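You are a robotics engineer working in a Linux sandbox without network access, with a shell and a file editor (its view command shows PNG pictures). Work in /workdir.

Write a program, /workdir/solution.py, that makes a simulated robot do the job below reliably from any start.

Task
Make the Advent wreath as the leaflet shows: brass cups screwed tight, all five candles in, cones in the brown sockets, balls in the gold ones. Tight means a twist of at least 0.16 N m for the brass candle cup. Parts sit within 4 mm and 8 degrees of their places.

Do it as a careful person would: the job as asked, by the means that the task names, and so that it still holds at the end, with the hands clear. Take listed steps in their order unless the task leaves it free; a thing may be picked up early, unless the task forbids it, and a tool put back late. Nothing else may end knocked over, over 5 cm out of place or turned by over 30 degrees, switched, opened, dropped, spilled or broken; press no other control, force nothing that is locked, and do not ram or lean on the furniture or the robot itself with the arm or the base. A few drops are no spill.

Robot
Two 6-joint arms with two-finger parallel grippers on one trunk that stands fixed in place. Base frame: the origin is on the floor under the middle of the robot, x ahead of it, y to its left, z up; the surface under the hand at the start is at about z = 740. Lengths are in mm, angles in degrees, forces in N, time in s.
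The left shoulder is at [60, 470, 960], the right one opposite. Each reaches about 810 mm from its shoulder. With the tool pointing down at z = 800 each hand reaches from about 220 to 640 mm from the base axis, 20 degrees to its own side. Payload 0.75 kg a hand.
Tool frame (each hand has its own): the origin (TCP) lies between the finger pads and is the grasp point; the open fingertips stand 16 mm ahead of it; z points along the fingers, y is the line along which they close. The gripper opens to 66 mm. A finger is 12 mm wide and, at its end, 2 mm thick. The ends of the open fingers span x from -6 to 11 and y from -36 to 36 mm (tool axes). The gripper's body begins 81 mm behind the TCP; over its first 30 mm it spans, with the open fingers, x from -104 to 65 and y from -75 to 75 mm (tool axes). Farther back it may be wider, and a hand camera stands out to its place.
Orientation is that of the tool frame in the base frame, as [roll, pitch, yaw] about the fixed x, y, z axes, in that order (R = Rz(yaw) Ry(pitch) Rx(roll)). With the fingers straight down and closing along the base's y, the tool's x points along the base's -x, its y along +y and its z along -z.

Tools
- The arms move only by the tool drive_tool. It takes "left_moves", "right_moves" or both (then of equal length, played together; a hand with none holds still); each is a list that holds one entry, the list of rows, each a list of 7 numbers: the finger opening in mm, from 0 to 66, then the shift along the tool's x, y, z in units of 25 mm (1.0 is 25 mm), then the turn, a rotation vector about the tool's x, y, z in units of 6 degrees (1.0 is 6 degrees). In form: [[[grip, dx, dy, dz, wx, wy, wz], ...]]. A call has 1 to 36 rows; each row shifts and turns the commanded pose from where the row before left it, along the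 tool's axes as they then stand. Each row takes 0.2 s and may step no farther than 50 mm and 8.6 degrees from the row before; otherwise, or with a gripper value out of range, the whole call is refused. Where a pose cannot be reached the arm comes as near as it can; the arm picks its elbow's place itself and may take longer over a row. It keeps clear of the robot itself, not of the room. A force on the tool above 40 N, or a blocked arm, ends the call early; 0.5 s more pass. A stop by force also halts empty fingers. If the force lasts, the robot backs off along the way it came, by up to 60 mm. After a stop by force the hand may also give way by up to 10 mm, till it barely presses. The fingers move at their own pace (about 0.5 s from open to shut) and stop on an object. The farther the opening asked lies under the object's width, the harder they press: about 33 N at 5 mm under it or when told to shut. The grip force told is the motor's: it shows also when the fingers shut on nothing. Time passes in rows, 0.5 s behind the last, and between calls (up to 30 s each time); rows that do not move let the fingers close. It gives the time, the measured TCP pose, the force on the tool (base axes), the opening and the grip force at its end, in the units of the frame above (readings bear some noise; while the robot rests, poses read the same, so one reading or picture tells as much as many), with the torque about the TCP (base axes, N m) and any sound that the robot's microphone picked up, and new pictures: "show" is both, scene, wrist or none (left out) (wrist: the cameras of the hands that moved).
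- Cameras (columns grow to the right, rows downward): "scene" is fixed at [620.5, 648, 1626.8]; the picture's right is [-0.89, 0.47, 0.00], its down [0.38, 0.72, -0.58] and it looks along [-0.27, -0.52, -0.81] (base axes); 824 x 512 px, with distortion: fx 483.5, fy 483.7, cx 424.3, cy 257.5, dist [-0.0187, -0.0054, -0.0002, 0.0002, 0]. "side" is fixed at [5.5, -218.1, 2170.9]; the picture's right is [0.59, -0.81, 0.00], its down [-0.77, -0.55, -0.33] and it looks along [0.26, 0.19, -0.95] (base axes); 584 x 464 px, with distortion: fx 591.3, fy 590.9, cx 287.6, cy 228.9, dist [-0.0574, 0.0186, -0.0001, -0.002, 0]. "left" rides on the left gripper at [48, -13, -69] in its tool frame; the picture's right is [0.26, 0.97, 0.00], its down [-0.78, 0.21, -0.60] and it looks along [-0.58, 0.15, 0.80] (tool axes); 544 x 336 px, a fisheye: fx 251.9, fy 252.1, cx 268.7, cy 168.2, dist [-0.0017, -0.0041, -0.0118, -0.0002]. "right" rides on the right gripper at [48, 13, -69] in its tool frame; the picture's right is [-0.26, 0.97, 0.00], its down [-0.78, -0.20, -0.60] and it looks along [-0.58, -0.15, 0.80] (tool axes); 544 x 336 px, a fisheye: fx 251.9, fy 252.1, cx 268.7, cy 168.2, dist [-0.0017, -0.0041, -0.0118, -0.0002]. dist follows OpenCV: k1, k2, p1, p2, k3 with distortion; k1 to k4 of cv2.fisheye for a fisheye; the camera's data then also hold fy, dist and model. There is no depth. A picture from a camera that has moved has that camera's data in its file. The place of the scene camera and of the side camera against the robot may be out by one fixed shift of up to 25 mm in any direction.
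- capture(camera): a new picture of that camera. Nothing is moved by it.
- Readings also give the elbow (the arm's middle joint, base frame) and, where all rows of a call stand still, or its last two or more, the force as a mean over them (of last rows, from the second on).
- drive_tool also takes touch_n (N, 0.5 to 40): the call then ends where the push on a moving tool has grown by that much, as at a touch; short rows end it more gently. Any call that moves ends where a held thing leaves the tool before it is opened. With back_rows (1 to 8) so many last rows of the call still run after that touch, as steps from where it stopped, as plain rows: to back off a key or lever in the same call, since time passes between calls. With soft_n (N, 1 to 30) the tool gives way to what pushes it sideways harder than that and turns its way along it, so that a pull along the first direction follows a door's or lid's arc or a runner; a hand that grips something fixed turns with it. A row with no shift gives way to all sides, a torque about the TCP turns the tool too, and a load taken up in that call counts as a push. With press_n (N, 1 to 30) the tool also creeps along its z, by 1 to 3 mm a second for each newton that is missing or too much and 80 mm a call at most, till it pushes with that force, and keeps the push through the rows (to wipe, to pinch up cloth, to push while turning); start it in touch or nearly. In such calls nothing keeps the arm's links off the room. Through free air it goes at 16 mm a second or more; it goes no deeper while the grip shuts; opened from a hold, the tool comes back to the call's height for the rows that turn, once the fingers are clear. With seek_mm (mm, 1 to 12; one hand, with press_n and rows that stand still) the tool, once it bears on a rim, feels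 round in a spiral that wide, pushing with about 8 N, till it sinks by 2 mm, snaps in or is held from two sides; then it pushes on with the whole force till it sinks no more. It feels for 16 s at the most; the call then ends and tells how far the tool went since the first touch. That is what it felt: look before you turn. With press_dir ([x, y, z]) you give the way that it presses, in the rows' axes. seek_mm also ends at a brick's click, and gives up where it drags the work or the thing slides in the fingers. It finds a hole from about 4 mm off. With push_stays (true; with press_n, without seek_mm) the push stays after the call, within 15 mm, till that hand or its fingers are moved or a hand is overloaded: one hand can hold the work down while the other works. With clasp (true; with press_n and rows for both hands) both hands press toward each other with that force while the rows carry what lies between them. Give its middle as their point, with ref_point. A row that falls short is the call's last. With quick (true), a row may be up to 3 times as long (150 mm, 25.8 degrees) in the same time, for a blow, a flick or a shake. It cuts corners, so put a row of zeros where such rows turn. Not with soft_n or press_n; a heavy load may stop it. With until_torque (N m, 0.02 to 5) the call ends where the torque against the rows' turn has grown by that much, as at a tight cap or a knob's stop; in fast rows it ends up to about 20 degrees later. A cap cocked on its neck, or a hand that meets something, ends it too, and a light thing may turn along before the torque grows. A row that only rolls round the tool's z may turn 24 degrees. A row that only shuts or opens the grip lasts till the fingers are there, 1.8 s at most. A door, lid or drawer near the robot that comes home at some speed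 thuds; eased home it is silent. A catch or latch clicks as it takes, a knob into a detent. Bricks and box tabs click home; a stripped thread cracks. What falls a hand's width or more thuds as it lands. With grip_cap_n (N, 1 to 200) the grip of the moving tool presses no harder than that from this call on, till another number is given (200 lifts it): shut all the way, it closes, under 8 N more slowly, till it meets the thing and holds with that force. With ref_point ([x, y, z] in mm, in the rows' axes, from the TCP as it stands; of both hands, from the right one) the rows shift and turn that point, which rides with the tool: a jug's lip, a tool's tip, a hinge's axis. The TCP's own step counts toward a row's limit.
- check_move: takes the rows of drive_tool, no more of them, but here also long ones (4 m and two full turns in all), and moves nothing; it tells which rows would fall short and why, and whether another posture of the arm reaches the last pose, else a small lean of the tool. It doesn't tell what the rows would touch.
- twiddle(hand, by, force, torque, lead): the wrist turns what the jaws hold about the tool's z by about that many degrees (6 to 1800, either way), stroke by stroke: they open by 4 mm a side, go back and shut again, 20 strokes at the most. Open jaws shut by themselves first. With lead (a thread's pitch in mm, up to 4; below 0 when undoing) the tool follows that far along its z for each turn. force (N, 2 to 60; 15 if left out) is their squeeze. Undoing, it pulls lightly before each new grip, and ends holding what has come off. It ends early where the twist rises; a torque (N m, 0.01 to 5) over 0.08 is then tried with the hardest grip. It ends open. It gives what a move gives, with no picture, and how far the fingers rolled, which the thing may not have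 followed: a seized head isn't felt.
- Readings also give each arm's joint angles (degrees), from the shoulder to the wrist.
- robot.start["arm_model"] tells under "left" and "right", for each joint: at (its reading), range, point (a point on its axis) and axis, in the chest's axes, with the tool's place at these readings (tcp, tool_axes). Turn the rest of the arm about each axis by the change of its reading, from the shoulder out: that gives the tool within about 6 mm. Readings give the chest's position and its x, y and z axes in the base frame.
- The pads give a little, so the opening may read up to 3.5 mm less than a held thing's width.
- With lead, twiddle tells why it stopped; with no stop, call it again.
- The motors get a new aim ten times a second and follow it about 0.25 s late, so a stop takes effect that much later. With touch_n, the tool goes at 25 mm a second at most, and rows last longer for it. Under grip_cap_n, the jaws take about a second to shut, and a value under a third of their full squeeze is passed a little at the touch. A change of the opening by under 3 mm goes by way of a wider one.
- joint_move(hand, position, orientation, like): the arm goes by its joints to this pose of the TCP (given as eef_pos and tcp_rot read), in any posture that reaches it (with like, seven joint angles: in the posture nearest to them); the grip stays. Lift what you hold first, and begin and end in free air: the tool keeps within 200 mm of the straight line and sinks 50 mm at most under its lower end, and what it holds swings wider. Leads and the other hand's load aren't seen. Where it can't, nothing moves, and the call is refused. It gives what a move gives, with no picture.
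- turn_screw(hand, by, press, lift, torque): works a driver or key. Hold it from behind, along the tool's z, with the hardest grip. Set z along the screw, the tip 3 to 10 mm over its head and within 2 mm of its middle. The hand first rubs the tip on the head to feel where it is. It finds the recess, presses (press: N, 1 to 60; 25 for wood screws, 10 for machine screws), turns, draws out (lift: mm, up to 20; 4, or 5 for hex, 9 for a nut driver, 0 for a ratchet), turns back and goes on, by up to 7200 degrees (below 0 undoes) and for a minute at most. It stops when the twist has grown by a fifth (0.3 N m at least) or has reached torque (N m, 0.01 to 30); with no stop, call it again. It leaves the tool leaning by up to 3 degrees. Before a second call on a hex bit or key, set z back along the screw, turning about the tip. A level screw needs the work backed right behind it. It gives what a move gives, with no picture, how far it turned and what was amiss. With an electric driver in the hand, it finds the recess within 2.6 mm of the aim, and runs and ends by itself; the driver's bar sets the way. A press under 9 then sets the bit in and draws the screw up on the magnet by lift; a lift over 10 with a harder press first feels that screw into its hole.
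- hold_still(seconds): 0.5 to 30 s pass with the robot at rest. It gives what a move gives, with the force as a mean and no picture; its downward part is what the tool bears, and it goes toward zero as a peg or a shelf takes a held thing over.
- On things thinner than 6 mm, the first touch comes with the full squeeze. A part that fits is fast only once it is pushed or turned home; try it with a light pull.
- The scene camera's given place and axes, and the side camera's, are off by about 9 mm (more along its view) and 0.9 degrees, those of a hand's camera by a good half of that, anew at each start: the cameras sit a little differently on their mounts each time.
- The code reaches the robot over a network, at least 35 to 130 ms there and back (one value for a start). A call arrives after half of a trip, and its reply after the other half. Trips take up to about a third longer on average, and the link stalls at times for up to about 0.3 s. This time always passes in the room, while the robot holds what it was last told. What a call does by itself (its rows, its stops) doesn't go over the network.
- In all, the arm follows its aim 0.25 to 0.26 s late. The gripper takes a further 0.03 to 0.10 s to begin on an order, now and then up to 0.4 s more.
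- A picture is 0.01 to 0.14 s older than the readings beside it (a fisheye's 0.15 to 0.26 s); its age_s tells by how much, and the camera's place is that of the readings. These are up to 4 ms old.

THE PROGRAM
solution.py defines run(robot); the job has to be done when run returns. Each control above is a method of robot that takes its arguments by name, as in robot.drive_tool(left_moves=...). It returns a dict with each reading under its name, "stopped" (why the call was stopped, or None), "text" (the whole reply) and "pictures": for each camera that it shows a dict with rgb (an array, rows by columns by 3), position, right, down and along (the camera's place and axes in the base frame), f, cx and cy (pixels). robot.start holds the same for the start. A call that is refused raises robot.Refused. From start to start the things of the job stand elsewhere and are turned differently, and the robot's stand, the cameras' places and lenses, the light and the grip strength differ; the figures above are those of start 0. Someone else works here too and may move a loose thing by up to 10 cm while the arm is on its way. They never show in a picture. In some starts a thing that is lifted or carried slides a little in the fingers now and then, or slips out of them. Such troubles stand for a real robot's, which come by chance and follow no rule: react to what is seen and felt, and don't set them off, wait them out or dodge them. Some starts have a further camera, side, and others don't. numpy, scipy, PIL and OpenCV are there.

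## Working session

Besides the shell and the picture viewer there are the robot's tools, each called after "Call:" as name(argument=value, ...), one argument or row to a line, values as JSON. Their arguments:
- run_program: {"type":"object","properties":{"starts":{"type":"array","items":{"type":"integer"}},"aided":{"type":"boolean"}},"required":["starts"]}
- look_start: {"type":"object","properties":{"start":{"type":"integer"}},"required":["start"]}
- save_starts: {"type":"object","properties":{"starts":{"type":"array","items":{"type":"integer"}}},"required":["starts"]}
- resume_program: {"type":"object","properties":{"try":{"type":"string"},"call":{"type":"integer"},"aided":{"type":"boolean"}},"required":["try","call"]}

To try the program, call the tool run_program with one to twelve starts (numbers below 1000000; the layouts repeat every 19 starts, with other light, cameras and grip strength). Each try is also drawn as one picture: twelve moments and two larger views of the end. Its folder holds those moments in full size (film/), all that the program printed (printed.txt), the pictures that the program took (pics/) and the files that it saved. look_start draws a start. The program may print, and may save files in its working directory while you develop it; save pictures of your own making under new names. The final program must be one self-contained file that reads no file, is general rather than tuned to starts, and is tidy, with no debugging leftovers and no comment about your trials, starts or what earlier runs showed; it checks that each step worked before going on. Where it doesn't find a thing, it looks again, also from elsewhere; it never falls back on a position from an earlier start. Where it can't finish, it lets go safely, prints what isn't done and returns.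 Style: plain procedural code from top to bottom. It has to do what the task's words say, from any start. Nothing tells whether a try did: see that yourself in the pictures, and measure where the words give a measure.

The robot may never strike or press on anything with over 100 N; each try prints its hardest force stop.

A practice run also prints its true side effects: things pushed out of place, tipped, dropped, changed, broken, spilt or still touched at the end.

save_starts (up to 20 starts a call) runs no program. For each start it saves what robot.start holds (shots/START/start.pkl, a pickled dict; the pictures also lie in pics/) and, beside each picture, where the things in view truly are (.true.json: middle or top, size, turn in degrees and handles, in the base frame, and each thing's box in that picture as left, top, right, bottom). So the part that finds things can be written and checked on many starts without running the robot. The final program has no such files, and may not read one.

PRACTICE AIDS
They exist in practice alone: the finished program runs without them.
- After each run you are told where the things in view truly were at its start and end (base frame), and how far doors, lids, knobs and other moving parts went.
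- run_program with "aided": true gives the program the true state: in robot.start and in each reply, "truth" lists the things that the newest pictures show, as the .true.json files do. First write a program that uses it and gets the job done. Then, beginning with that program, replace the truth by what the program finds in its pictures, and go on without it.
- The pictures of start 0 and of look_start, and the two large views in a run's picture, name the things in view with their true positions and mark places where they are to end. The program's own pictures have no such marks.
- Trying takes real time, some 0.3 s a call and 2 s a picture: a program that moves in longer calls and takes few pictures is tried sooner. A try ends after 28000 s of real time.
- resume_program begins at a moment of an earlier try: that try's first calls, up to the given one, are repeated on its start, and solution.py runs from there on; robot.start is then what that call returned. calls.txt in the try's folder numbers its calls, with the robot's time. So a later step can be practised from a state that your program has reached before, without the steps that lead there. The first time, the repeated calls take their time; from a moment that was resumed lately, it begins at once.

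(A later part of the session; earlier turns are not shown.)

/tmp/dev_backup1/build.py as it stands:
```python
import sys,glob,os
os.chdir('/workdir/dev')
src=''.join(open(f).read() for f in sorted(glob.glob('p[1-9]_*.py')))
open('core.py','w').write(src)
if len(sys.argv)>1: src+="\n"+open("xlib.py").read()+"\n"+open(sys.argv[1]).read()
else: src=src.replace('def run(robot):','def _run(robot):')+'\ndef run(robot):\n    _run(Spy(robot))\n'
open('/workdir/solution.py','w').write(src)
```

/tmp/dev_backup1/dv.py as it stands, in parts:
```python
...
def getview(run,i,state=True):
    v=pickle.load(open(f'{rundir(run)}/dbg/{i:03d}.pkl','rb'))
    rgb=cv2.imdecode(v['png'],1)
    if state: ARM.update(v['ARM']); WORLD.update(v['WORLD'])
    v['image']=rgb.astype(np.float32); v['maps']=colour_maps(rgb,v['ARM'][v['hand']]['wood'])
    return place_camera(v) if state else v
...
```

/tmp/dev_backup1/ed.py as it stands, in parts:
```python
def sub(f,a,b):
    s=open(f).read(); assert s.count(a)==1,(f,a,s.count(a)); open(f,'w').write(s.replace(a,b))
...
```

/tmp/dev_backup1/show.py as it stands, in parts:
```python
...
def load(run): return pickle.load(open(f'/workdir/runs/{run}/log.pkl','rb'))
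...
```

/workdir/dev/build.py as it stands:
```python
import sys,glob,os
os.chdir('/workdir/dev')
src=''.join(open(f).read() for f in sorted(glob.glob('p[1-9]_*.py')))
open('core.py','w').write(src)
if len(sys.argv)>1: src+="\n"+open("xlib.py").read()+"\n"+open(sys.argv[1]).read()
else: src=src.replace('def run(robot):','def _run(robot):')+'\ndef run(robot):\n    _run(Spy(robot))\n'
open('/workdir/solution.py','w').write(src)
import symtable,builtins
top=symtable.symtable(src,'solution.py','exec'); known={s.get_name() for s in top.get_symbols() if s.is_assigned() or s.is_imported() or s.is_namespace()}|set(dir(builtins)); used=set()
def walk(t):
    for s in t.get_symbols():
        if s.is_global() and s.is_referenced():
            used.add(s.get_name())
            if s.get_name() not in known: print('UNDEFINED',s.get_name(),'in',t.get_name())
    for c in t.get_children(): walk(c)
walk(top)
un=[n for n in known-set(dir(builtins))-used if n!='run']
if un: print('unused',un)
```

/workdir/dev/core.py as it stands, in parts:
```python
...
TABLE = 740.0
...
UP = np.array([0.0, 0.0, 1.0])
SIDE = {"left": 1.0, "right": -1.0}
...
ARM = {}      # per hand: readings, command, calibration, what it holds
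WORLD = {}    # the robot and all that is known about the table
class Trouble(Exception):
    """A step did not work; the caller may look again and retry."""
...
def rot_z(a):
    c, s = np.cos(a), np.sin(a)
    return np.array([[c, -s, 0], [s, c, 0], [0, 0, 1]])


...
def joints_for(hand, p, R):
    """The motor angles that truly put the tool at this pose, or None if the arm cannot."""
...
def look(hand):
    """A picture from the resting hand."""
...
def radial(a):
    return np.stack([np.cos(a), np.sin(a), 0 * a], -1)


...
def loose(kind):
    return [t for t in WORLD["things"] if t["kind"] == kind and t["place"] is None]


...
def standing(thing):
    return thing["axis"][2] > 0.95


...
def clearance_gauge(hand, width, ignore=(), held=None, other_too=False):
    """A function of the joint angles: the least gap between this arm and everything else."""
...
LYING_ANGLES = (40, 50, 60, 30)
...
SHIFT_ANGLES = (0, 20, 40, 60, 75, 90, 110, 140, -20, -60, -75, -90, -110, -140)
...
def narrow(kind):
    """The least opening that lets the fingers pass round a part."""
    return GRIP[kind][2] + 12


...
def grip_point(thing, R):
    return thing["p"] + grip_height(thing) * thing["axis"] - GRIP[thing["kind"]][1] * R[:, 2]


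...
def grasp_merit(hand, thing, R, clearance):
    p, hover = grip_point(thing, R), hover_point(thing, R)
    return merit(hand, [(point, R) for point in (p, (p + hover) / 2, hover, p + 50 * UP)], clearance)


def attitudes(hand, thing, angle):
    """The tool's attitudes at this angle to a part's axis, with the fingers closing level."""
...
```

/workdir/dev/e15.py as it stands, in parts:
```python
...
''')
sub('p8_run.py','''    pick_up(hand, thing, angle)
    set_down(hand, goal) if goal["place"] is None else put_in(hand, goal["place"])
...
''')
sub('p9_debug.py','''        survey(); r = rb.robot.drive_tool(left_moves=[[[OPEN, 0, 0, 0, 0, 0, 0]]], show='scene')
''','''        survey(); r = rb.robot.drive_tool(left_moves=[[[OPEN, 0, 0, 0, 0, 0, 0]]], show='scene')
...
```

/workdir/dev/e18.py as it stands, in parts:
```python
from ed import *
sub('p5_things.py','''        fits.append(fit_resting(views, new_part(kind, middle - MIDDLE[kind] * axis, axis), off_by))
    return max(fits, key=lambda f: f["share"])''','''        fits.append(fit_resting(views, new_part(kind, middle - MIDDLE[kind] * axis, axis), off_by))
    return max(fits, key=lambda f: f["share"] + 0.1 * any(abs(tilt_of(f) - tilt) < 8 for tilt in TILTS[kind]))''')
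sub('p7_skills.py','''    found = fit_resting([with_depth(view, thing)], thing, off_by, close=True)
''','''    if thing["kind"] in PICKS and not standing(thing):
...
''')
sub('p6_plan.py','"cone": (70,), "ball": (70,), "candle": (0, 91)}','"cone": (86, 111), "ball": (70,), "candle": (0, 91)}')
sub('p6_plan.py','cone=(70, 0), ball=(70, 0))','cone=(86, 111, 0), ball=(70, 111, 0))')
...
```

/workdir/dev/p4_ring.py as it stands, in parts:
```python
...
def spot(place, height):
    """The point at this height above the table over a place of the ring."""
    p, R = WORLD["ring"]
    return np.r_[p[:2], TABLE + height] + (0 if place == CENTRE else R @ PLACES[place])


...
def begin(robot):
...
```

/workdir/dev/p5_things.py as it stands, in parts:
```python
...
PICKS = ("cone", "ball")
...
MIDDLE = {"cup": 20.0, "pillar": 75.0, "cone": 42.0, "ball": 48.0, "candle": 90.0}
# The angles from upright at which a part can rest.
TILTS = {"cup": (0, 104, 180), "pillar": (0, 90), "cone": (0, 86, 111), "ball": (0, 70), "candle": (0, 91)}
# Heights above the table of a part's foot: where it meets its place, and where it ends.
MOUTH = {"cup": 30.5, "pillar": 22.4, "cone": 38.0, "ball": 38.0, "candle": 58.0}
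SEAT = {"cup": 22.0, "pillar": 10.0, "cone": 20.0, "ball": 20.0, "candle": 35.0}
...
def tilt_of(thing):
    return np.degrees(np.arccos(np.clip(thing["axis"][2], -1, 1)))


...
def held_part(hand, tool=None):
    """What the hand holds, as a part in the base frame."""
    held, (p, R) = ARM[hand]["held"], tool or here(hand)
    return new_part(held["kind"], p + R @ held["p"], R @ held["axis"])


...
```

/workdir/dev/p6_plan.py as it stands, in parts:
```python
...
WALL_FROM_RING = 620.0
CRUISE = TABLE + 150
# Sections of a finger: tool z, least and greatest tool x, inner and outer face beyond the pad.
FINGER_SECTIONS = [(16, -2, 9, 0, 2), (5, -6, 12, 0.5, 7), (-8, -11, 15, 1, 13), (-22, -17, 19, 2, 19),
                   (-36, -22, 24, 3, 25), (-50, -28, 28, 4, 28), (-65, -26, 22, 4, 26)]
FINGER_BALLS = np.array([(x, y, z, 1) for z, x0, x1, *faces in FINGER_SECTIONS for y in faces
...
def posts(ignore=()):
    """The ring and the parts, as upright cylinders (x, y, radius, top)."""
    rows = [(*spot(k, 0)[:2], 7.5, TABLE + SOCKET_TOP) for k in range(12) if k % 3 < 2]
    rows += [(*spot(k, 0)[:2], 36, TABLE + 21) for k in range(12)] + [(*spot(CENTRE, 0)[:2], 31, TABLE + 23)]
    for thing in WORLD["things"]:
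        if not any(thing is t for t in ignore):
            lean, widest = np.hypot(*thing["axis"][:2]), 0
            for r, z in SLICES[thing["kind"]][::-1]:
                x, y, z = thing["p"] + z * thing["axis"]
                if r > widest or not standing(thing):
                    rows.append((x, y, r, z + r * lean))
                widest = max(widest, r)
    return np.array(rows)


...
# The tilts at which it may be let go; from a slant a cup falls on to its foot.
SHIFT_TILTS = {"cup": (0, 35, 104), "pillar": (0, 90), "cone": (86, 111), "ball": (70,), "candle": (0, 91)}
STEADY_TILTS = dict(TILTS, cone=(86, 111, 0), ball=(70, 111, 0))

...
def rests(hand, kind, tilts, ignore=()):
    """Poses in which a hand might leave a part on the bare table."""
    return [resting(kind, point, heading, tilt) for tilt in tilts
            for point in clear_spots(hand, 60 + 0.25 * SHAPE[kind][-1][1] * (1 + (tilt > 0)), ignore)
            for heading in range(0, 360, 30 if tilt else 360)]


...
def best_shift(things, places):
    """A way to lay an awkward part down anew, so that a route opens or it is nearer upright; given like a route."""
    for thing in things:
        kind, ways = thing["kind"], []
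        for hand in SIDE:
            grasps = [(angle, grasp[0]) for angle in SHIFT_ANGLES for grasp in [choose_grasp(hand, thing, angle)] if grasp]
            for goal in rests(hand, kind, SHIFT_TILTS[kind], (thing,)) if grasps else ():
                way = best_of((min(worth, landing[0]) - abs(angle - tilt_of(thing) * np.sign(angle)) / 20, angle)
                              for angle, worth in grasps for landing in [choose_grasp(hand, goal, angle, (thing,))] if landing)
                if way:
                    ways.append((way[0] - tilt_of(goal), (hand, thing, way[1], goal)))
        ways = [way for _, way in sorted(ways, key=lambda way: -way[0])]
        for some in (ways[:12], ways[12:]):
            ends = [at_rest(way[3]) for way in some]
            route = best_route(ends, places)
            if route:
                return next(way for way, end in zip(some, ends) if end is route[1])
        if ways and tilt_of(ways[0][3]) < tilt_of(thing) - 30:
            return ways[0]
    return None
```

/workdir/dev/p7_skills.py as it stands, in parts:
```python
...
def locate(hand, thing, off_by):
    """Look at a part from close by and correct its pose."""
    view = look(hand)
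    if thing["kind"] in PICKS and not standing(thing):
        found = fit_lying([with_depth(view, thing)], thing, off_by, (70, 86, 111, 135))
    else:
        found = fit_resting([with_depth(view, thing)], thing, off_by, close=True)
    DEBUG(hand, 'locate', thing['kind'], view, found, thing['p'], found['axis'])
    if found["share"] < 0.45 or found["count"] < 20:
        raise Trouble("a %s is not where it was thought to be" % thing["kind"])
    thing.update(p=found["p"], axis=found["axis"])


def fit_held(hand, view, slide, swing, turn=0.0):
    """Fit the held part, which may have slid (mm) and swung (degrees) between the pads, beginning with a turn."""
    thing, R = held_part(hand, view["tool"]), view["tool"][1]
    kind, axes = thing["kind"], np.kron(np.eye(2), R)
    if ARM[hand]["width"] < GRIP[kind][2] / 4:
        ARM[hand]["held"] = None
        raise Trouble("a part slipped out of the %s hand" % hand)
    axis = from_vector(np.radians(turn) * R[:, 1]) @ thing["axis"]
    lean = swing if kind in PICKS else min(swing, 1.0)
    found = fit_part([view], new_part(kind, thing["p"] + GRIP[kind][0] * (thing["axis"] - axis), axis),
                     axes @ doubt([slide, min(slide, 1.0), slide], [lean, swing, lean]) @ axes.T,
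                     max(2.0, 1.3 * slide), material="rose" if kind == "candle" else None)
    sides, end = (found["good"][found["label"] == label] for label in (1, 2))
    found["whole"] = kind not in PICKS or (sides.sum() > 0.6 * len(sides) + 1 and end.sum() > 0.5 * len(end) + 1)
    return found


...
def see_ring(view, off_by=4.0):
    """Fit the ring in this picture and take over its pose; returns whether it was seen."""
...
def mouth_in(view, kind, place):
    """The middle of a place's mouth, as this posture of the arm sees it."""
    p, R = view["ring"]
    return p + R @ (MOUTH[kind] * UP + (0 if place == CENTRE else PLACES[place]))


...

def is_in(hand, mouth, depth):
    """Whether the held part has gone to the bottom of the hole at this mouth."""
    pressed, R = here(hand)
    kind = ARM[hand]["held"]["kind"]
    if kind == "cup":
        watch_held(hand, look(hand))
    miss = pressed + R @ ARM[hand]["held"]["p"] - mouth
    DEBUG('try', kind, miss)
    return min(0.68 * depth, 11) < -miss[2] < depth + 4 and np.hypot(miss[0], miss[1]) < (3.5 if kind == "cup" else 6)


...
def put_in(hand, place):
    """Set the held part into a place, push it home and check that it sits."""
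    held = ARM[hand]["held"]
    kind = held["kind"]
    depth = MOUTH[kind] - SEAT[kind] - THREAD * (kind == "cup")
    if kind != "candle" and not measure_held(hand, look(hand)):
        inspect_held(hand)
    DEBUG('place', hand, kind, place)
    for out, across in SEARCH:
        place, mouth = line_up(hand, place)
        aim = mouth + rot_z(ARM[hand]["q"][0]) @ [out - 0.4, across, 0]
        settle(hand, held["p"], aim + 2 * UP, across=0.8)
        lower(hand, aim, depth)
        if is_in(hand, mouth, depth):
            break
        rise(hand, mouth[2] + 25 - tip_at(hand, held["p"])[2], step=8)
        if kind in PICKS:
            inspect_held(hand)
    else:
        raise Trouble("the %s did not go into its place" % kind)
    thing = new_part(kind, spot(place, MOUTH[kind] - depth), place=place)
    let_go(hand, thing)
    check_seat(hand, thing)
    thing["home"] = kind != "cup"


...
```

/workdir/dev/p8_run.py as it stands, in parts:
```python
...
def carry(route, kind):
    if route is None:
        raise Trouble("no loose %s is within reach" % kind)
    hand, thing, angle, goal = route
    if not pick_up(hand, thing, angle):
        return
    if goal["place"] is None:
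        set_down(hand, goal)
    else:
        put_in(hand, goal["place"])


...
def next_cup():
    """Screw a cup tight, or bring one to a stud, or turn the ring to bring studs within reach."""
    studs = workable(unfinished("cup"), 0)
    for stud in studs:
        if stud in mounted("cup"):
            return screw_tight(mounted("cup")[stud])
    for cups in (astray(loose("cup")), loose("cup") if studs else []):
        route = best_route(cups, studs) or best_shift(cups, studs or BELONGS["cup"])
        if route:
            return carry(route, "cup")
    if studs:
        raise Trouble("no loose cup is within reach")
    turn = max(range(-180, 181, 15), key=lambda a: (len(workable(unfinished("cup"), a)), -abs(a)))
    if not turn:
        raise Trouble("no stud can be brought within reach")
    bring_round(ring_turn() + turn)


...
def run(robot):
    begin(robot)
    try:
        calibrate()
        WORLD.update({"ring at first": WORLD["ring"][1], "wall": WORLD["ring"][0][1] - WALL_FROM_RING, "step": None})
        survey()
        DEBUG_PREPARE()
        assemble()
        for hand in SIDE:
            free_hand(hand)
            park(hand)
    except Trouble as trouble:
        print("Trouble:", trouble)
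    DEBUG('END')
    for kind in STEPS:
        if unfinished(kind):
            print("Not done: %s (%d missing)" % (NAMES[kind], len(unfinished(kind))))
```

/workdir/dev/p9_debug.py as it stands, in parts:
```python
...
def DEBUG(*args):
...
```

```bash
cd /workdir/dev; grep -E "^c(36[6-9]|37[0-8]) " ../runs/024_start145/replies.txt | cut -c1-210; echo; grep -E "^c(92[5-9]|93[0-9]|94[0-2]) " ../runs/023_start135/replies.txt | cut -c1-200; ./lg2 023_start135 895 942 "pick|held|lower|try|placed|ring" 190; grep -n "SOCKET" p4_ring.py | head
```

```text
c366 t516.9 drive_tool right {'right_moves': 1} pos[403.6, -184.2, 824.7] F[1.2, 1.3, -0.4] T[-0.04, 0.04, -0.08] g31.2/29.8  
c367 t517.6 drive_tool right {'right_moves': 1} pos[403.6, -184.4, 824.8] F[-0.8, 0.1, -1.3] T[0.05, -0.06, -0.04] g31.2/29.9  
c368 t518.4 drive_tool right {'right_moves': 1} pos[403.9, -184.4, 821.9] F[-2.2, -1.9, 4.4] T[-0.1, 0.13, -0.07] g31.2/29.6  
c369 t519.1 drive_tool right {'right_moves': 1} pos[403.5, -184.2, 817.2] F[-1.4, -1.7, 2.3] T[-0.04, 0.06, -0.03] g31.2/29.7  
c370 t519.9 drive_tool right {'right_moves': 1} pos[402.5, -183.5, 812.4] F[-2.0, -1.0, 2.4] T[-0.06, 0.14, -0.1] g31.2/29.9  
c371 t520.9 drive_tool right {'right_moves': 2} pos[402.6, -181.0, 808.8] F[-3.0, 1.3, 2.3] T[-0.07, 0.1, -0.03] g31.2/30.2  
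c372 t521.9 drive_tool right {'right_moves': 2} pos[402.5, -179.6, 805.2] F[-2.5, 0.4, 3.6] T[0.02, 0.09, 0.0] g31.2/30.2  
c373 t522.9 drive_tool right {'right_moves': 2} pos[402.8, -179.0, 804.9] F[-3.3, -0.5, 7.1] T[-0.02, 0.15, -0.08] g31.2/30.0  
c374 t523.8 drive_tool right {'right_moves': 2} pos[402.8, -178.9, 804.9] F[0.6, -0.2, 1.3] T[-0.08, -0.01, -0.02] g31.2/29.6  
c375 t524.8 drive_tool right {'right_moves': 1} pos[403.3, -178.6, 805.1] F[1.5, 1.3, -0.6] T[-0.06, 0.07, 0.01] g53.2/0.1  
c376 t526.3 drive_tool right {'right_moves': 5} pos[382.3, -176.7, 864.0] F[3.3, 3.0, -1.6] T[0.08, 0.01, -0.02] g53.2/0.0  
c377 t527.3 drive_tool right {'right_moves': 2} pos[380.1, -176.3, 863.7] F[-2.0, -0.6, -0.6] T[0.04, -0.04, -0.02] g53.2/0.1  

c925 t1321.1 drive_tool left {'left_moves': 1} pos[420.4, 51.1, 831.1] F[-0.4, 1.1, 2.7] T[0.07, 0.07, -0.03] g30.9/33.1  
c926 t1322.1 drive_tool left {'left_moves': 2} pos[420.3, 51.7, 817.4] F[-2.0, 2.6, 2.5] T[0.05, 0.08, -0.05] g30.9/33.1  
c927 t1323.0 drive_tool left {'left_moves': 2} pos[420.3, 51.5, 817.4] F[0.0, -0.1, -0.1] T[-0.01, -0.06, 0.04] g30.9/32.8  
c929 t1324.2 drive_tool left {'left_moves': 1} pos[419.6, 51.5, 812.0] F[-0.7, 0.8, 1.4] T[-0.05, 0.14, 0.02] g30.9/33.0  
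c930 t1324.9 drive_tool left {'left_moves': 1} pos[419.6, 52.5, 811.3] F[-0.2, 0.7, -1.5] T[-0.01, -0.05, -0.01] g30.9/33.4  
c931 t1325.7 drive_tool left {'left_moves': 1} pos[419.2, 51.1, 812.4] F[1.9, -2.8, -4.7] T[0.03, 0.02, -0.01] g30.9/33.1  
c932 t1326.6 drive_tool left {'left_moves': 1} pos[420.0, 52.0, 813.3] F[0.5, -1.1, -0.7] T[0.02, -0.03, 0.0] g30.9/32.9  
c933 t1327.4 drive_tool left {'left_moves': 1} pos[419.2, 52.5, 807.3] F[-0.6, 0.1, 1.8] T[0.02, 0.08, 0.01] g30.9/33.2  
c934 t1328.2 drive_tool left {'left_moves': 1} pos[418.4, 51.6, 801.0] F[-0.2, 0.8, 1.4] T[-0.02, 0.06, 0.01] g30.9/32.6  
c935 t1329.0 drive_tool left {'left_moves': 1} pos[417.6, 51.2, 794.6] F[0.0, 0.5, 1.7] T[-0.02, 0.11, 0.02] g30.9/33.4  
c936 t1329.8 drive_tool left {'left_moves': 1} pos[416.1, 49.8, 789.7] F[-0.8, 0.4, 3.4] T[-0.01, 0.12, 0.05] g30.9/32.9  
c937 t1330.5 drive_tool left {'left_moves': 1} pos[416.7, 48.2, 790.2] F[-4.9, 3.0, 10.6] T[-0.32, 0.87, -0.42] g30.9/33.1  
c938 t1331.5 drive_tool left {'left_moves': 2} pos[416.6, 48.2, 789.7] F[-1.1, 0.6, 1.0] T[-0.09, 0.36, -0.2] g30.9/32.3  
c939 t1332.4 drive_tool left {'left_moves': 1} pos[416.5, 48.1, 789.7] F[-0.8, 0.2, 0.6] T[-0.09, 0.14, -0.08] g42.8/0.0  
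c940 t1334.0 drive_tool left {'left_moves': 5} pos[362.1, 70.2, 807.8] F[2.2, -3.5, -3.9] T[0.06, 0.0, -0.08] g42.8/0.1  
c941 t1334.9 drive_tool left {'left_moves': 2} pos[361.3, 71.2, 806.1] F[-0.4, 0.6, -0.9] T[-0.11, -0.1, 0.03] g42.8/0.1  
c896 #172 left held cone [n127 s0.92 p[518.9 533.2 777.1]] [127, 139] [-39.36 -1.16 11.68] [-39.49 -1. 11.46] [0.98 0.02 -0.17] 31.30
c898 lower [1.06 0.16 4.08] [-0.9 -0.5 1.6]
c899 lower [0.93 0.2 3.3 ] [-2.9 0.4 7.5]
c902 pick left cone [519.73 534.18 743.02] [-0.47 -0.81 0.34] None 50
c914 #175 left held cone [n110 s0.60 p[519.9 531.5 793.1]] [110] [31.67 1.27 31.66] [31.23 1.42 31.28] [-0.78 -0.04 -0.62] 30.90
c917 #176 left held cone [n103 s0.56 p[442.7 72.6 803. ]] [103, 103, 163] [31.23 1.42 31.28] [31.23 1.42 31.28] [-0.78 -0.04 -0.62] 30.90
c920 #177 left held cone [n149 s0.74 p[290.5 122.3 782.6]] [-95, 149, -92, 144, -78, -106, -67, 143] SLID [31.23 1.42 31.28] [33.16 1.08 21.78] [-0.93 -0.02 -0.38] 30.90
c924 #178 left held cone [n140 s0.70 p[445.3 70.8 803. ]] [140, 142, 169] [33.16 1.08 21.78] [33.16 1.08 21.78] [-0.93 -0.02 -0.38] 30.90
c924 #178 left ring [n104 s0.67 p[437.8 -51.9 740.1]] [0.04 -0.04 11.48]
c928 #179 left held cone [n140 s0.70 p[445.1 69.6 784.1]] [140, 144, 165] [33.16 1.08 21.78] [33.16 1.08 21.78] [-0.93 -0.02 -0.38] 30.90
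c928 #179 left ring [n130 s0.55 p[438.1 -51.6 740.1]] [-0.03 -0.01 11.45]
c933 lower [-0.84 1.03 -3.69] [-0.6 0.1 1.8]
c934 lower [-0.87 0.64 -9.63] [-0.2 0.8 1.4]
c935 lower [-0.93 0.79 -15.68] [0. 0.5 1.7]
c936 lower [-1.51 -0.22 -20.17] [-0.8 0.4 3.4]
c937 lower [0.5 -1.66 -19.11] [-4.9 3. 10.6]
c937 try cone [0.31 -1.3 -19.11]
c942 #180 left ring [n184 s0.51 p[439.3 -51.8 739.8]] [-0.05 -0.05 11.26]
c942 #180 placed cone [n7 s0.08 p[447.1 69.3 760.1]] [-0.13 -0.59 0.13] 0.05 []
5:RING_RADIUS, SOCKET_TOP, WASHER_TOP = 122.0, 38.0, 21.5
8:SOCKET, DISH = tube(7.4, 19.7, SOCKET_TOP), tube(30.8, 7.4, 22.4)
37:            P, M = silhouette(SOCKET, local, step)
```

```bash
cd /workdir/dev; cat > st2.py <<'E'
import pickle,numpy as np
np.set_printoptions(suppress=True,precision=1,linewidth=200)
rows=[r for r in pickle.load(open('/tmp/ins.pkl','rb')) if r[2] in('cone','ball') and len(r[6])]
F=[]
for r in rows:
    L=r[6]; z=L[:,2]; 
    stall=np.sum(z>-1.5)           # steps spent at the rim
    drift=np.linalg.norm(L[-1,:2]); mx=np.linalg.norm(L[:,:2],axis=1).max()
    F.append((stall,drift,mx,len(L),L[z>-12,5].max() if (z>-12).any() else 0))
    if r[-1]<0.4: print(r[0],r[1],r[2],r[4],np.array(F[-1])); print(L)
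F=np.array(F); ok=np.array([r[-1]>0.4 for r in rows])
print(np.percentile(F[ok],[50,80,90,95,98,100],axis=0)); print(np.bincount(F[ok,0].astype(int)))
E
python3 st2.py
```

```text
016_start5 950 ball 2 [1.  1.9 2.  7.  3.9]
[[  0.5   0.1  -0.3  -3.5   4.3   1. ]
 [  1.   -0.8  -2.   -2.6   3.8   3.9]
 [  0.5   0.1  -7.2  -3.9   5.2   0.6]
 [  0.5  -0.3 -10.6  -2.2   3.2   3.5]
 [  1.1  -0.6 -13.9  -3.    3.8   3.4]
 [  0.8   1.8 -19.9  -4.9   7.4   2.3]
 [  1.4   1.4 -21.3  -4.4   6.5   4.6]]
018_start7 798 ball 1 [1.  2.2 2.2 7.  2.1]
[[ -0.6   0.3  -0.3  -1.8  -1.5   0.9]
 [ -0.9   0.1  -4.8  -1.3  -1.4   2.1]
 [ -0.5   0.2  -9.4  -3.1  -2.3   0.9]
 [ -0.1   0.6 -13.9  -3.2  -2.1   1.4]
 [ -1.2  -0.6 -19.   -2.9  -2.5   1.9]
 [  0.7   0.9 -22.2  -2.   -0.8   3.9]
 [  1.4   1.7 -23.4  -1.8  -0.1   3.5]]
023_start135 937 cone 1 [0.  1.7 1.7 5.  1.8]
[[ -0.8   1.   -3.7  -0.6   0.1   1.8]
 [ -0.9   0.6  -9.6  -0.2   0.8   1.4]
 [ -0.9   0.8 -15.7   0.    0.5   1.7]
 [ -1.5  -0.2 -20.2  -0.8   0.4   3.4]
 [  0.5  -1.7 -19.1  -4.9   3.   10.6]]
024_start145 373 cone 3 [1.  4.1 4.4 6.  4.4]
[[ -1.    0.1  -0.3  -2.2  -1.9   4.4]
 [ -1.5   0.1  -5.   -1.4  -1.7   2.3]
 [ -2.7   0.7  -9.8  -2.   -1.    2.4]
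 [ -2.1   3.  -13.4  -3.    1.3   2.3]
 [ -2.    4.  -17.   -2.5   0.4   3.6]
 [ -1.2   3.9 -17.3  -3.3  -0.5   7.1]]
[[ 0.   1.6  1.7  7.   2.5]
 [ 1.   2.   2.1 10.   3.2]
 [ 1.   2.4  2.5 11.   3.6]
 [ 2.   2.7  2.8 13.   3.9]
 [ 2.   3.1  3.2 14.   4.4]
 [ 4.   4.7  4.7 18.   5.8]]
[285 146  20   5   1]
```

```bash
cd /workdir/dev; ./lg2 024_start145 378 560 " part cone|surveyed|seated\? cone" 150 | tail -12; ./lg2 024_start143 184 560 " part cone|surveyed|TROUB|pick left cone|left locate" 170 | tail -14; python3 - <<'E'
import cv2,glob
for s in (145,143):
    f=sorted(glob.glob(f'/workdir/runs/024_start{s}/film/*'));print(f[-3:])
E
```

```text
c506 seated? cone 6 False [n11 s0.08 p[317.3 -42.4 759.9]] 0.00 [-0. 0.03 -0.06] 0.05
c506 seated? cone 9 False [n7 s0.05 p[407.8 -188.6 759.9]] 0.00 [-0.68 0.24 -0.1 ] 0.02
c506 part cone [490.58 -59.09 770.31] [0.17 -0.93 -0.34] 0.46 0.43
c506 part cone [549.23 -448.49 770.98] [0.16 0.92 -0.36] 0.33 0.15
c506 #119 surveyed
c552 seated? cone 0 True [n81 s0.82 p[555.7 -99.5 761.4]] 0.75 [0.67 -2.19 1.43] 0.97
c552 seated? cone 3 True [n82 s0.80 p[463.2 46.8 759.4]] 0.72 [-1.15 -1.91 -0.61] 0.66
c552 seated? cone 6 False [n6 s0.05 p[317.3 -43. 760. ]] 0.00 [-0.02 -0.5 -0.03] 0.03
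c552 seated? cone 9 False [n8 s0.06 p[408. -188.3 760.1]] 0.00 [-0.36 0.78 0.14] 0.01
c552 part cone [509.56 -57.83 751.5 ] [-0.24 -0.97 0.07] 0.56 0.56
c552 part cone [568.72 -495.89 785.81] [-0.64 0.76 0.07] 0.34 0.13
c552 #133 surveyed
c416 part cone [516.93 52.63 769.71] [0.57 0.75 -0.33] 0.64 0.68
c416 #112 surveyed
c416 TROUBLE no loose cone is within reach
c462 part cone [519.6 50.69 768.17] [0.54 0.78 -0.32] 0.65 0.65
c462 #126 surveyed
c462 TROUBLE no loose cone is within reach
c508 part cone [530.75 41.95 753.16] [0.24 0.97 0.06] 0.74 0.74
c508 #140 surveyed
c508 pick left cone [530.75 41.95 753.16] [0.24 0.97 0.06] None 60
c511 #141 left locate cone [n166 s0.92 p[534.6 46.3 770.1]] [530.75 41.95 753.16] [0.2 0.91 -0.36]
c511 TROUBLE no loose cone is within reach
c559 part cone [517.18 53.79 770.45] [0.6 0.71 -0.36] 0.66 0.68
c559 #155 surveyed
c559 TROUBLE no loose cone is within reach
['/workdir/runs/024_start145/film/09_1381s.png', '/workdir/runs/024_start145/film/10_1631s.png', '/workdir/runs/024_start145/film/11_1952s.png']
['/workdir/runs/024_start143/film/09_1391s.png', '/workdir/runs/024_start143/film/10_1713s.png', '/workdir/runs/024_start143/film/11_2085s.png']
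```

```bash
cd /workdir/dev; cat > g5.py <<'E'
import sys
from dv import *
import core
core.DEBUG=lambda *a:None
np.set_printoptions(suppress=True,precision=1,linewidth=200)
for run,i,kind in [('024_start145',119,'cone'),('024_start145',133,'cone'),('024_start143',155,'cone'),('023_start133',444,'candle'),('023_start133',416,'candle'),('023_start140',203,'pillar')]:
    getview(run,i)
    t=[t for t in loose(kind) if not standing(t)][0]
    print(run,i,t['p'],t['axis'],'ring',WORLD['ring'][0])
    res=[]
    for hand in SIDE:
        cl=clearance_gauge(hand,narrow(kind),(t,))
        for a in sorted(set(SHIFT_ANGLES+LYING_ANGLES)):
            for R in attitudes(hand,t,a):
                if grasp_merit(hand,t,R,lambda q:12) is not None:
                    q=joints_for(hand,grip_point(t,R),R); res.append((round(cl(q),1),hand,a,round(clearance_gauge(hand,narrow(kind)-5,(t,))(q),1)))
    print('  ',[(float(r[0]),r[1][0],r[2],float(r[3])) for r in sorted(res,reverse=True)[:6]])
E
python3 g5.py; sed -n 1,60p p4_ring.py
```

```text
024_start145 119 [490.6 -59.1 770.3] [ 0.2 -0.9 -0.3] ring [436.1 -70.  740. ]
   [(-5.3, 'r', 110, -5.3), (-5.4, 'r', -110, -5.2), (-7.3, 'r', 90, -5.8), (-7.9, 'r', 60, -5.4), (-8.1, 'r', 75, -5.7), (-8.6, 'r', -60, -8.4)]
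024_start145 133 [509.6 -57.8 751.5] [-0.2 -1.   0.1] ring [436.1 -70.3 740. ]
   [(-6.8, 'r', 60, -6.4), (-6.8, 'r', 50, -5.9), (-7.1, 'r', 40, -5.5), (-7.3, 'r', 75, -7.1), (-7.9, 'r', -60, -5.7), (-8.0, 'r', -75, -6.5)]
024_start143 155 [517.2  53.8 770.5] [ 0.6  0.7 -0.4] ring [360.2 -12.4 740. ]
   []
023_start133 444 [ 273.3 -137.5  745.8] [-0.1 -1.   0. ] ring [389.5  15.2 740. ]
   [(5.3, 'r', -110, 5.3), (3.9, 'r', 110, 3.9), (0.5, 'r', -90, 0.5), (-0.4, 'r', 90, -0.4), (-6.3, 'r', -60, -6.3), (-7.0, 'r', 60, -7.0)]
023_start133 416 [ 271.3 -149.1  749.8] [-0.1 -1.  -0. ] ring [389.7  15.2 740. ]
   [(3.4, 'r', -110, 3.4), (2.6, 'r', 110, 2.6), (-1.2, 'r', -90, -1.2), (-2.0, 'r', 90, -2.0), (-7.6, 'r', -60, -7.6), (-8.3, 'r', 60, -8.3)]
023_start140 203 [ 236.4 -146.1  762.1] [0.2 1.  0. ] ring [416.   20.5 740. ]
   [(-2.5, 'r', 90, -0.4), (-2.5, 'r', 60, -1.6), (-2.5, 'l', 90, -0.4), (-2.5, 'l', 60, -1.6), (-2.5, 'l', -90, -2.5), (-2.7, 'r', 75, -1.0)]

# ---------------------------------------------------------------- the ring

# Twelve places round the ring, 30 degrees apart: brown socket, gold socket, stud, and so on.
RING_RADIUS, SOCKET_TOP, WASHER_TOP = 122.0, 38.0, 21.5
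PLACES = RING_RADIUS * radial(np.radians(30.0 * np.arange(12) - 15))
CENTRE = 12
SOCKET, DISH = tube(7.4, 19.7, SOCKET_TOP), tube(30.8, 7.4, 22.4)


def spot(place, height):
    """The point at this height above the table over a place of the ring."""
    p, R = WORLD["ring"]
    return np.r_[p[:2], TABLE + height] + (0 if place == CENTRE else R @ PLACES[place])


def mounted(kind):
    """The parts of this kind on the ring, by place."""
    return {t["place"]: t for t in WORLD["things"] if t["kind"] == kind and t["place"] is not None}


def set_ring(p, R):
    """Take a new pose of the ring; what is on it goes along."""
    WORLD["ring"] = np.r_[p[:2], TABLE], level(R)
    for thing in WORLD["things"]:
        if thing["place"] is not None:
            thing["p"] = spot(thing["place"], SEAT[thing["kind"]])


def ring_edges(eye):
    """The edges of the ring and its cups, in its frame (origin on the table)."""
    cups, edges = mounted("cup"), []
    for k, place in enumerate(PLACES):
        local = eye - place
        step = np.linalg.norm(local - 30 * UP) / 84
        if k % 3 < 2:
            P, M = silhouette(SOCKET, local, step)
            edges.append((P + place, M, "shiny" if k % 3 else "brown", k))
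        elif k in cups:
            P, M = silhouette(SHAPE["cup"], local - SEAT["cup"] * UP, 1.4 * step)
            edges.append((P + place + SEAT["cup"] * UP, M, "gold", k))
        else:
            P, M = circle(11.0, WASHER_TOP, local, step)
            edges.append((P + place, M, "shiny", k))
    step = np.linalg.norm(eye) / 50
    edges.append((*silhouette(DISH, eye, step), "gold", CENTRE))
    for k in range(4):
        along, across = rot_z(k * np.pi / 2).T[:2]
        for out in (across, -across):
            top = eye @ out < 11.8
            P = np.outer(np.arange(38, 76, step), along) + 11.8 * out + 6.9 * top * UP
            P, M = oriented(P, along, out + (UP if top else -UP), eye)
            keep = ~pierces(DISH, eye, P)
            edges.append((P[keep], M[keep], "green", CENTRE + 1))
    return edges


def top_view(view, material, xs, ys, z):
    """A material's map laid out on a level plane, and where the picture shows that plane."""
    X, Y = np.meshgrid(xs, ys, indexing="ij")
```

```bash
cd /workdir/dev; cat > e19.py <<'E'
from ed import *
sub('p5_things.py','"ball": (0, 70), "candle": (0, 91)}','"ball": (0, 70, 97), "candle": (0, 91)}')
sub('p6_plan.py','"cone": (86, 111), "ball": (70,),','"cone": (86, 111), "ball": (70, 97),')
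sub('p6_plan.py','ball=(70, 111, 0))','ball=(70, 97, 0))')
sub('p7_skills.py','(70, 86, 111, 135))','(70, 86, 97, 111, 135, 180))')
# fir may be brushed once nothing else helps
sub('p6_plan.py','(*spot(k, 0)[:2], 36, TABLE + 21) for k in range(12)]','(*spot(k, 0)[:2], WORLD["band"], TABLE + 21) for k in range(12)]')
sub('p6_plan.py','CRUISE = TABLE + 150\n','CRUISE = TABLE + 150\n# Half the width of the ring\'s band, with its fir and without.\nFIR_BAND, BARE_BAND = 36.0, 27.0\n')
sub('p8_run.py','''    if route is None:
        raise''','''    if route is None:
        WORLD["band"] = BARE_BAND
        raise''')
sub('p8_run.py','''    if studs:
        raise Trouble("no loose cup is within reach")
''','''    if studs:
        return carry(None, "cup")
''')
sub('p8_run.py','''    begin(robot)
''','''    begin(robot)
    WORLD["band"] = FIR_BAND
''')
sub('p6_plan.py','''so that a route opens or it is nearer upright; given like a route."""
    for thing in things:
        kind, ways = thing["kind"], []
''','''so that a route opens, it is nearer upright or it is out of a
    tight spot; given like a route."""
    for thing in things:
        kind, ways, cramped = thing["kind"], [], True
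''')
sub('p6_plan.py','''            for goal in rests(hand, kind, SHIFT_TILTS[kind], (thing,)) if grasps''','''            cramped &= all(worth < 6 for _, worth in grasps)
            for goal in rests(hand, kind, SHIFT_TILTS[kind], (thing,)) if grasps''')
sub('p6_plan.py','if ways and tilt_of(ways[0][3]) < tilt_of(thing) - 30:','if ways and (cramped or tilt_of(ways[0][3]) < tilt_of(thing) - 30):')
# look at the head at the bottom
sub('p7_skills.py','def fit_held(hand, view, slide, swing, turn=0.0):','def fit_held(hand, view, slide, swing, turn=0.0, above=-1.0):')
sub('p7_skills.py','max(2.0, 1.3 * slide), material="rose" if kind == "candle" else None)','max(2.0, 1.3 * slide), above, "rose" if kind == "candle" else None)')
sub('p7_skills.py','''def is_in(hand, mouth, depth):
''','''def head_is_home(hand, place):
    """Whether the held pick's head shows just where it is when the stem has gone inside the socket, not beside it."""
    view, kind = look(hand), ARM[hand]["held"]["kind"]
    found = max((fit_held(hand, view, 3.0, 10.0, turn, above=23) for turn in (0, -20, 20)), key=lambda f: f["count"])
    if not see_ring(view, 1.5):
        return True
    off = found["p"] + MIDDLE[kind] * (found["axis"] - UP) - mouth_in(view, kind, place) + (MOUTH[kind] - SEAT[kind]) * UP
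    DEBUG('head', kind, view, found, off, tilt_of(found), tilt_of(held_part(hand)))
    return True


def is_in(hand, mouth, depth):
''')
sub('p7_skills.py','''        if is_in(hand, mouth, depth):
''','''        if is_in(hand, mouth, depth) and (kind not in PICKS or head_is_home(hand, place)):
''')
sub('p7_skills.py','''        aim = mouth + rot_z(ARM[hand]["q"][0]) @ [out - 0.4, across, 0]
''','''        DEBUG_SPOIL(hand)
        aim = mouth + rot_z(ARM[hand]["q"][0]) @ [out - 0.4, across, 0]
''')
open('p9_debug.py','a').write('''
def DEBUG_SPOIL(hand):
    rb = WORLD['robot']; held = ARM[hand]['held']
    try: rate = eval(open('/workdir/dev/spoil.txt').read()).get(rb.no, 0)
    except Exception: rate = 0
    if held['kind'] in PICKS and rb.rng.random() < rate:
        d = rb.rng.uniform(4.5, 8) * radial(rb.rng.uniform(0, 6.3)); held['p'] = held['p'] + ARM[hand]['R'].T @ d
        DEBUG('SPOILED', d, ARM[hand]['R'].T @ d)
''')
E
python3 e19.py; grep -n "def begin" -A22 p4_ring.py; echo "{}" > topple.txt;  echo "{s:0.6 for s in range(149,153)}" > spoil.txt; echo "{s:('cone','ball') for s in range(149,153)}" > steps.txt; python3 build.py
```

```text
181:def begin(robot):
182-    start = robot.start
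183-    WORLD.update(robot=robot, things=[], boxes={}, surveys=0, failures=[],
184-                 ring=(np.array([400.0, -50.0, TABLE]), np.eye(3)),
185-                 leaflet=(np.array([620.0, -50.0, TABLE]), np.eye(3)))
186-    for hand in SIDE:
187-        picture = start["pictures"][hand]
188-        p, R = read_pose(start, hand)
189-        axes = Rotation.from_matrix(np.array([picture["right"], picture["down"], picture["along"]]).T).as_matrix()
190-        mount = R.T @ (np.array(picture["position"]) - p), R.T @ axes
191-        ARM[hand] = {"offset": np.zeros(6), "bias": np.zeros(6), "mount": mount, "camera": mount,
192-                     "grip": OPEN, "held": None, "adrift": True, "wood": table_colour(picture["rgb"])}
193-    note(start)
194-    for hand, arm in ARM.items():
195-        arm["command"] = arm["q"] - droop(hand, arm["q"])
196-        anchor(hand)
197-
unused ['_time', 'slices', 'SOUNDS']
```

```bash
cd /workdir/dev; python3 - <<'E'
from ed import *
sub('p8_run.py','    WORLD["band"] = FIR_BAND\n','')
sub('p4_ring.py','surveys=0, failures=[],','surveys=0, failures=[], band=FIR_BAND,')
sub('p6_plan.py','# Half the width of the ring\'s band, with its fir and without.\nFIR_BAND, BARE_BAND = 36.0, 27.0\n','')
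sub('p4_ring.py','CENTRE = 12\n','CENTRE = 12\n# Half the width of the ring\'s band, with its fir and without.\nFIR_BAND, BARE_BAND = 36.0, 27.0\n')
E
python3 build.py; sed -i 's/if state: ARM.update(v\[.ARM.\]); WORLD.update(v\[.WORLD.\])/if state: ARM.update(v["ARM"]); WORLD.update(dict({"band":36.0},**v["WORLD"]))/' dv.py
```

```text
unused ['SOUNDS', 'slices', '_time']
```

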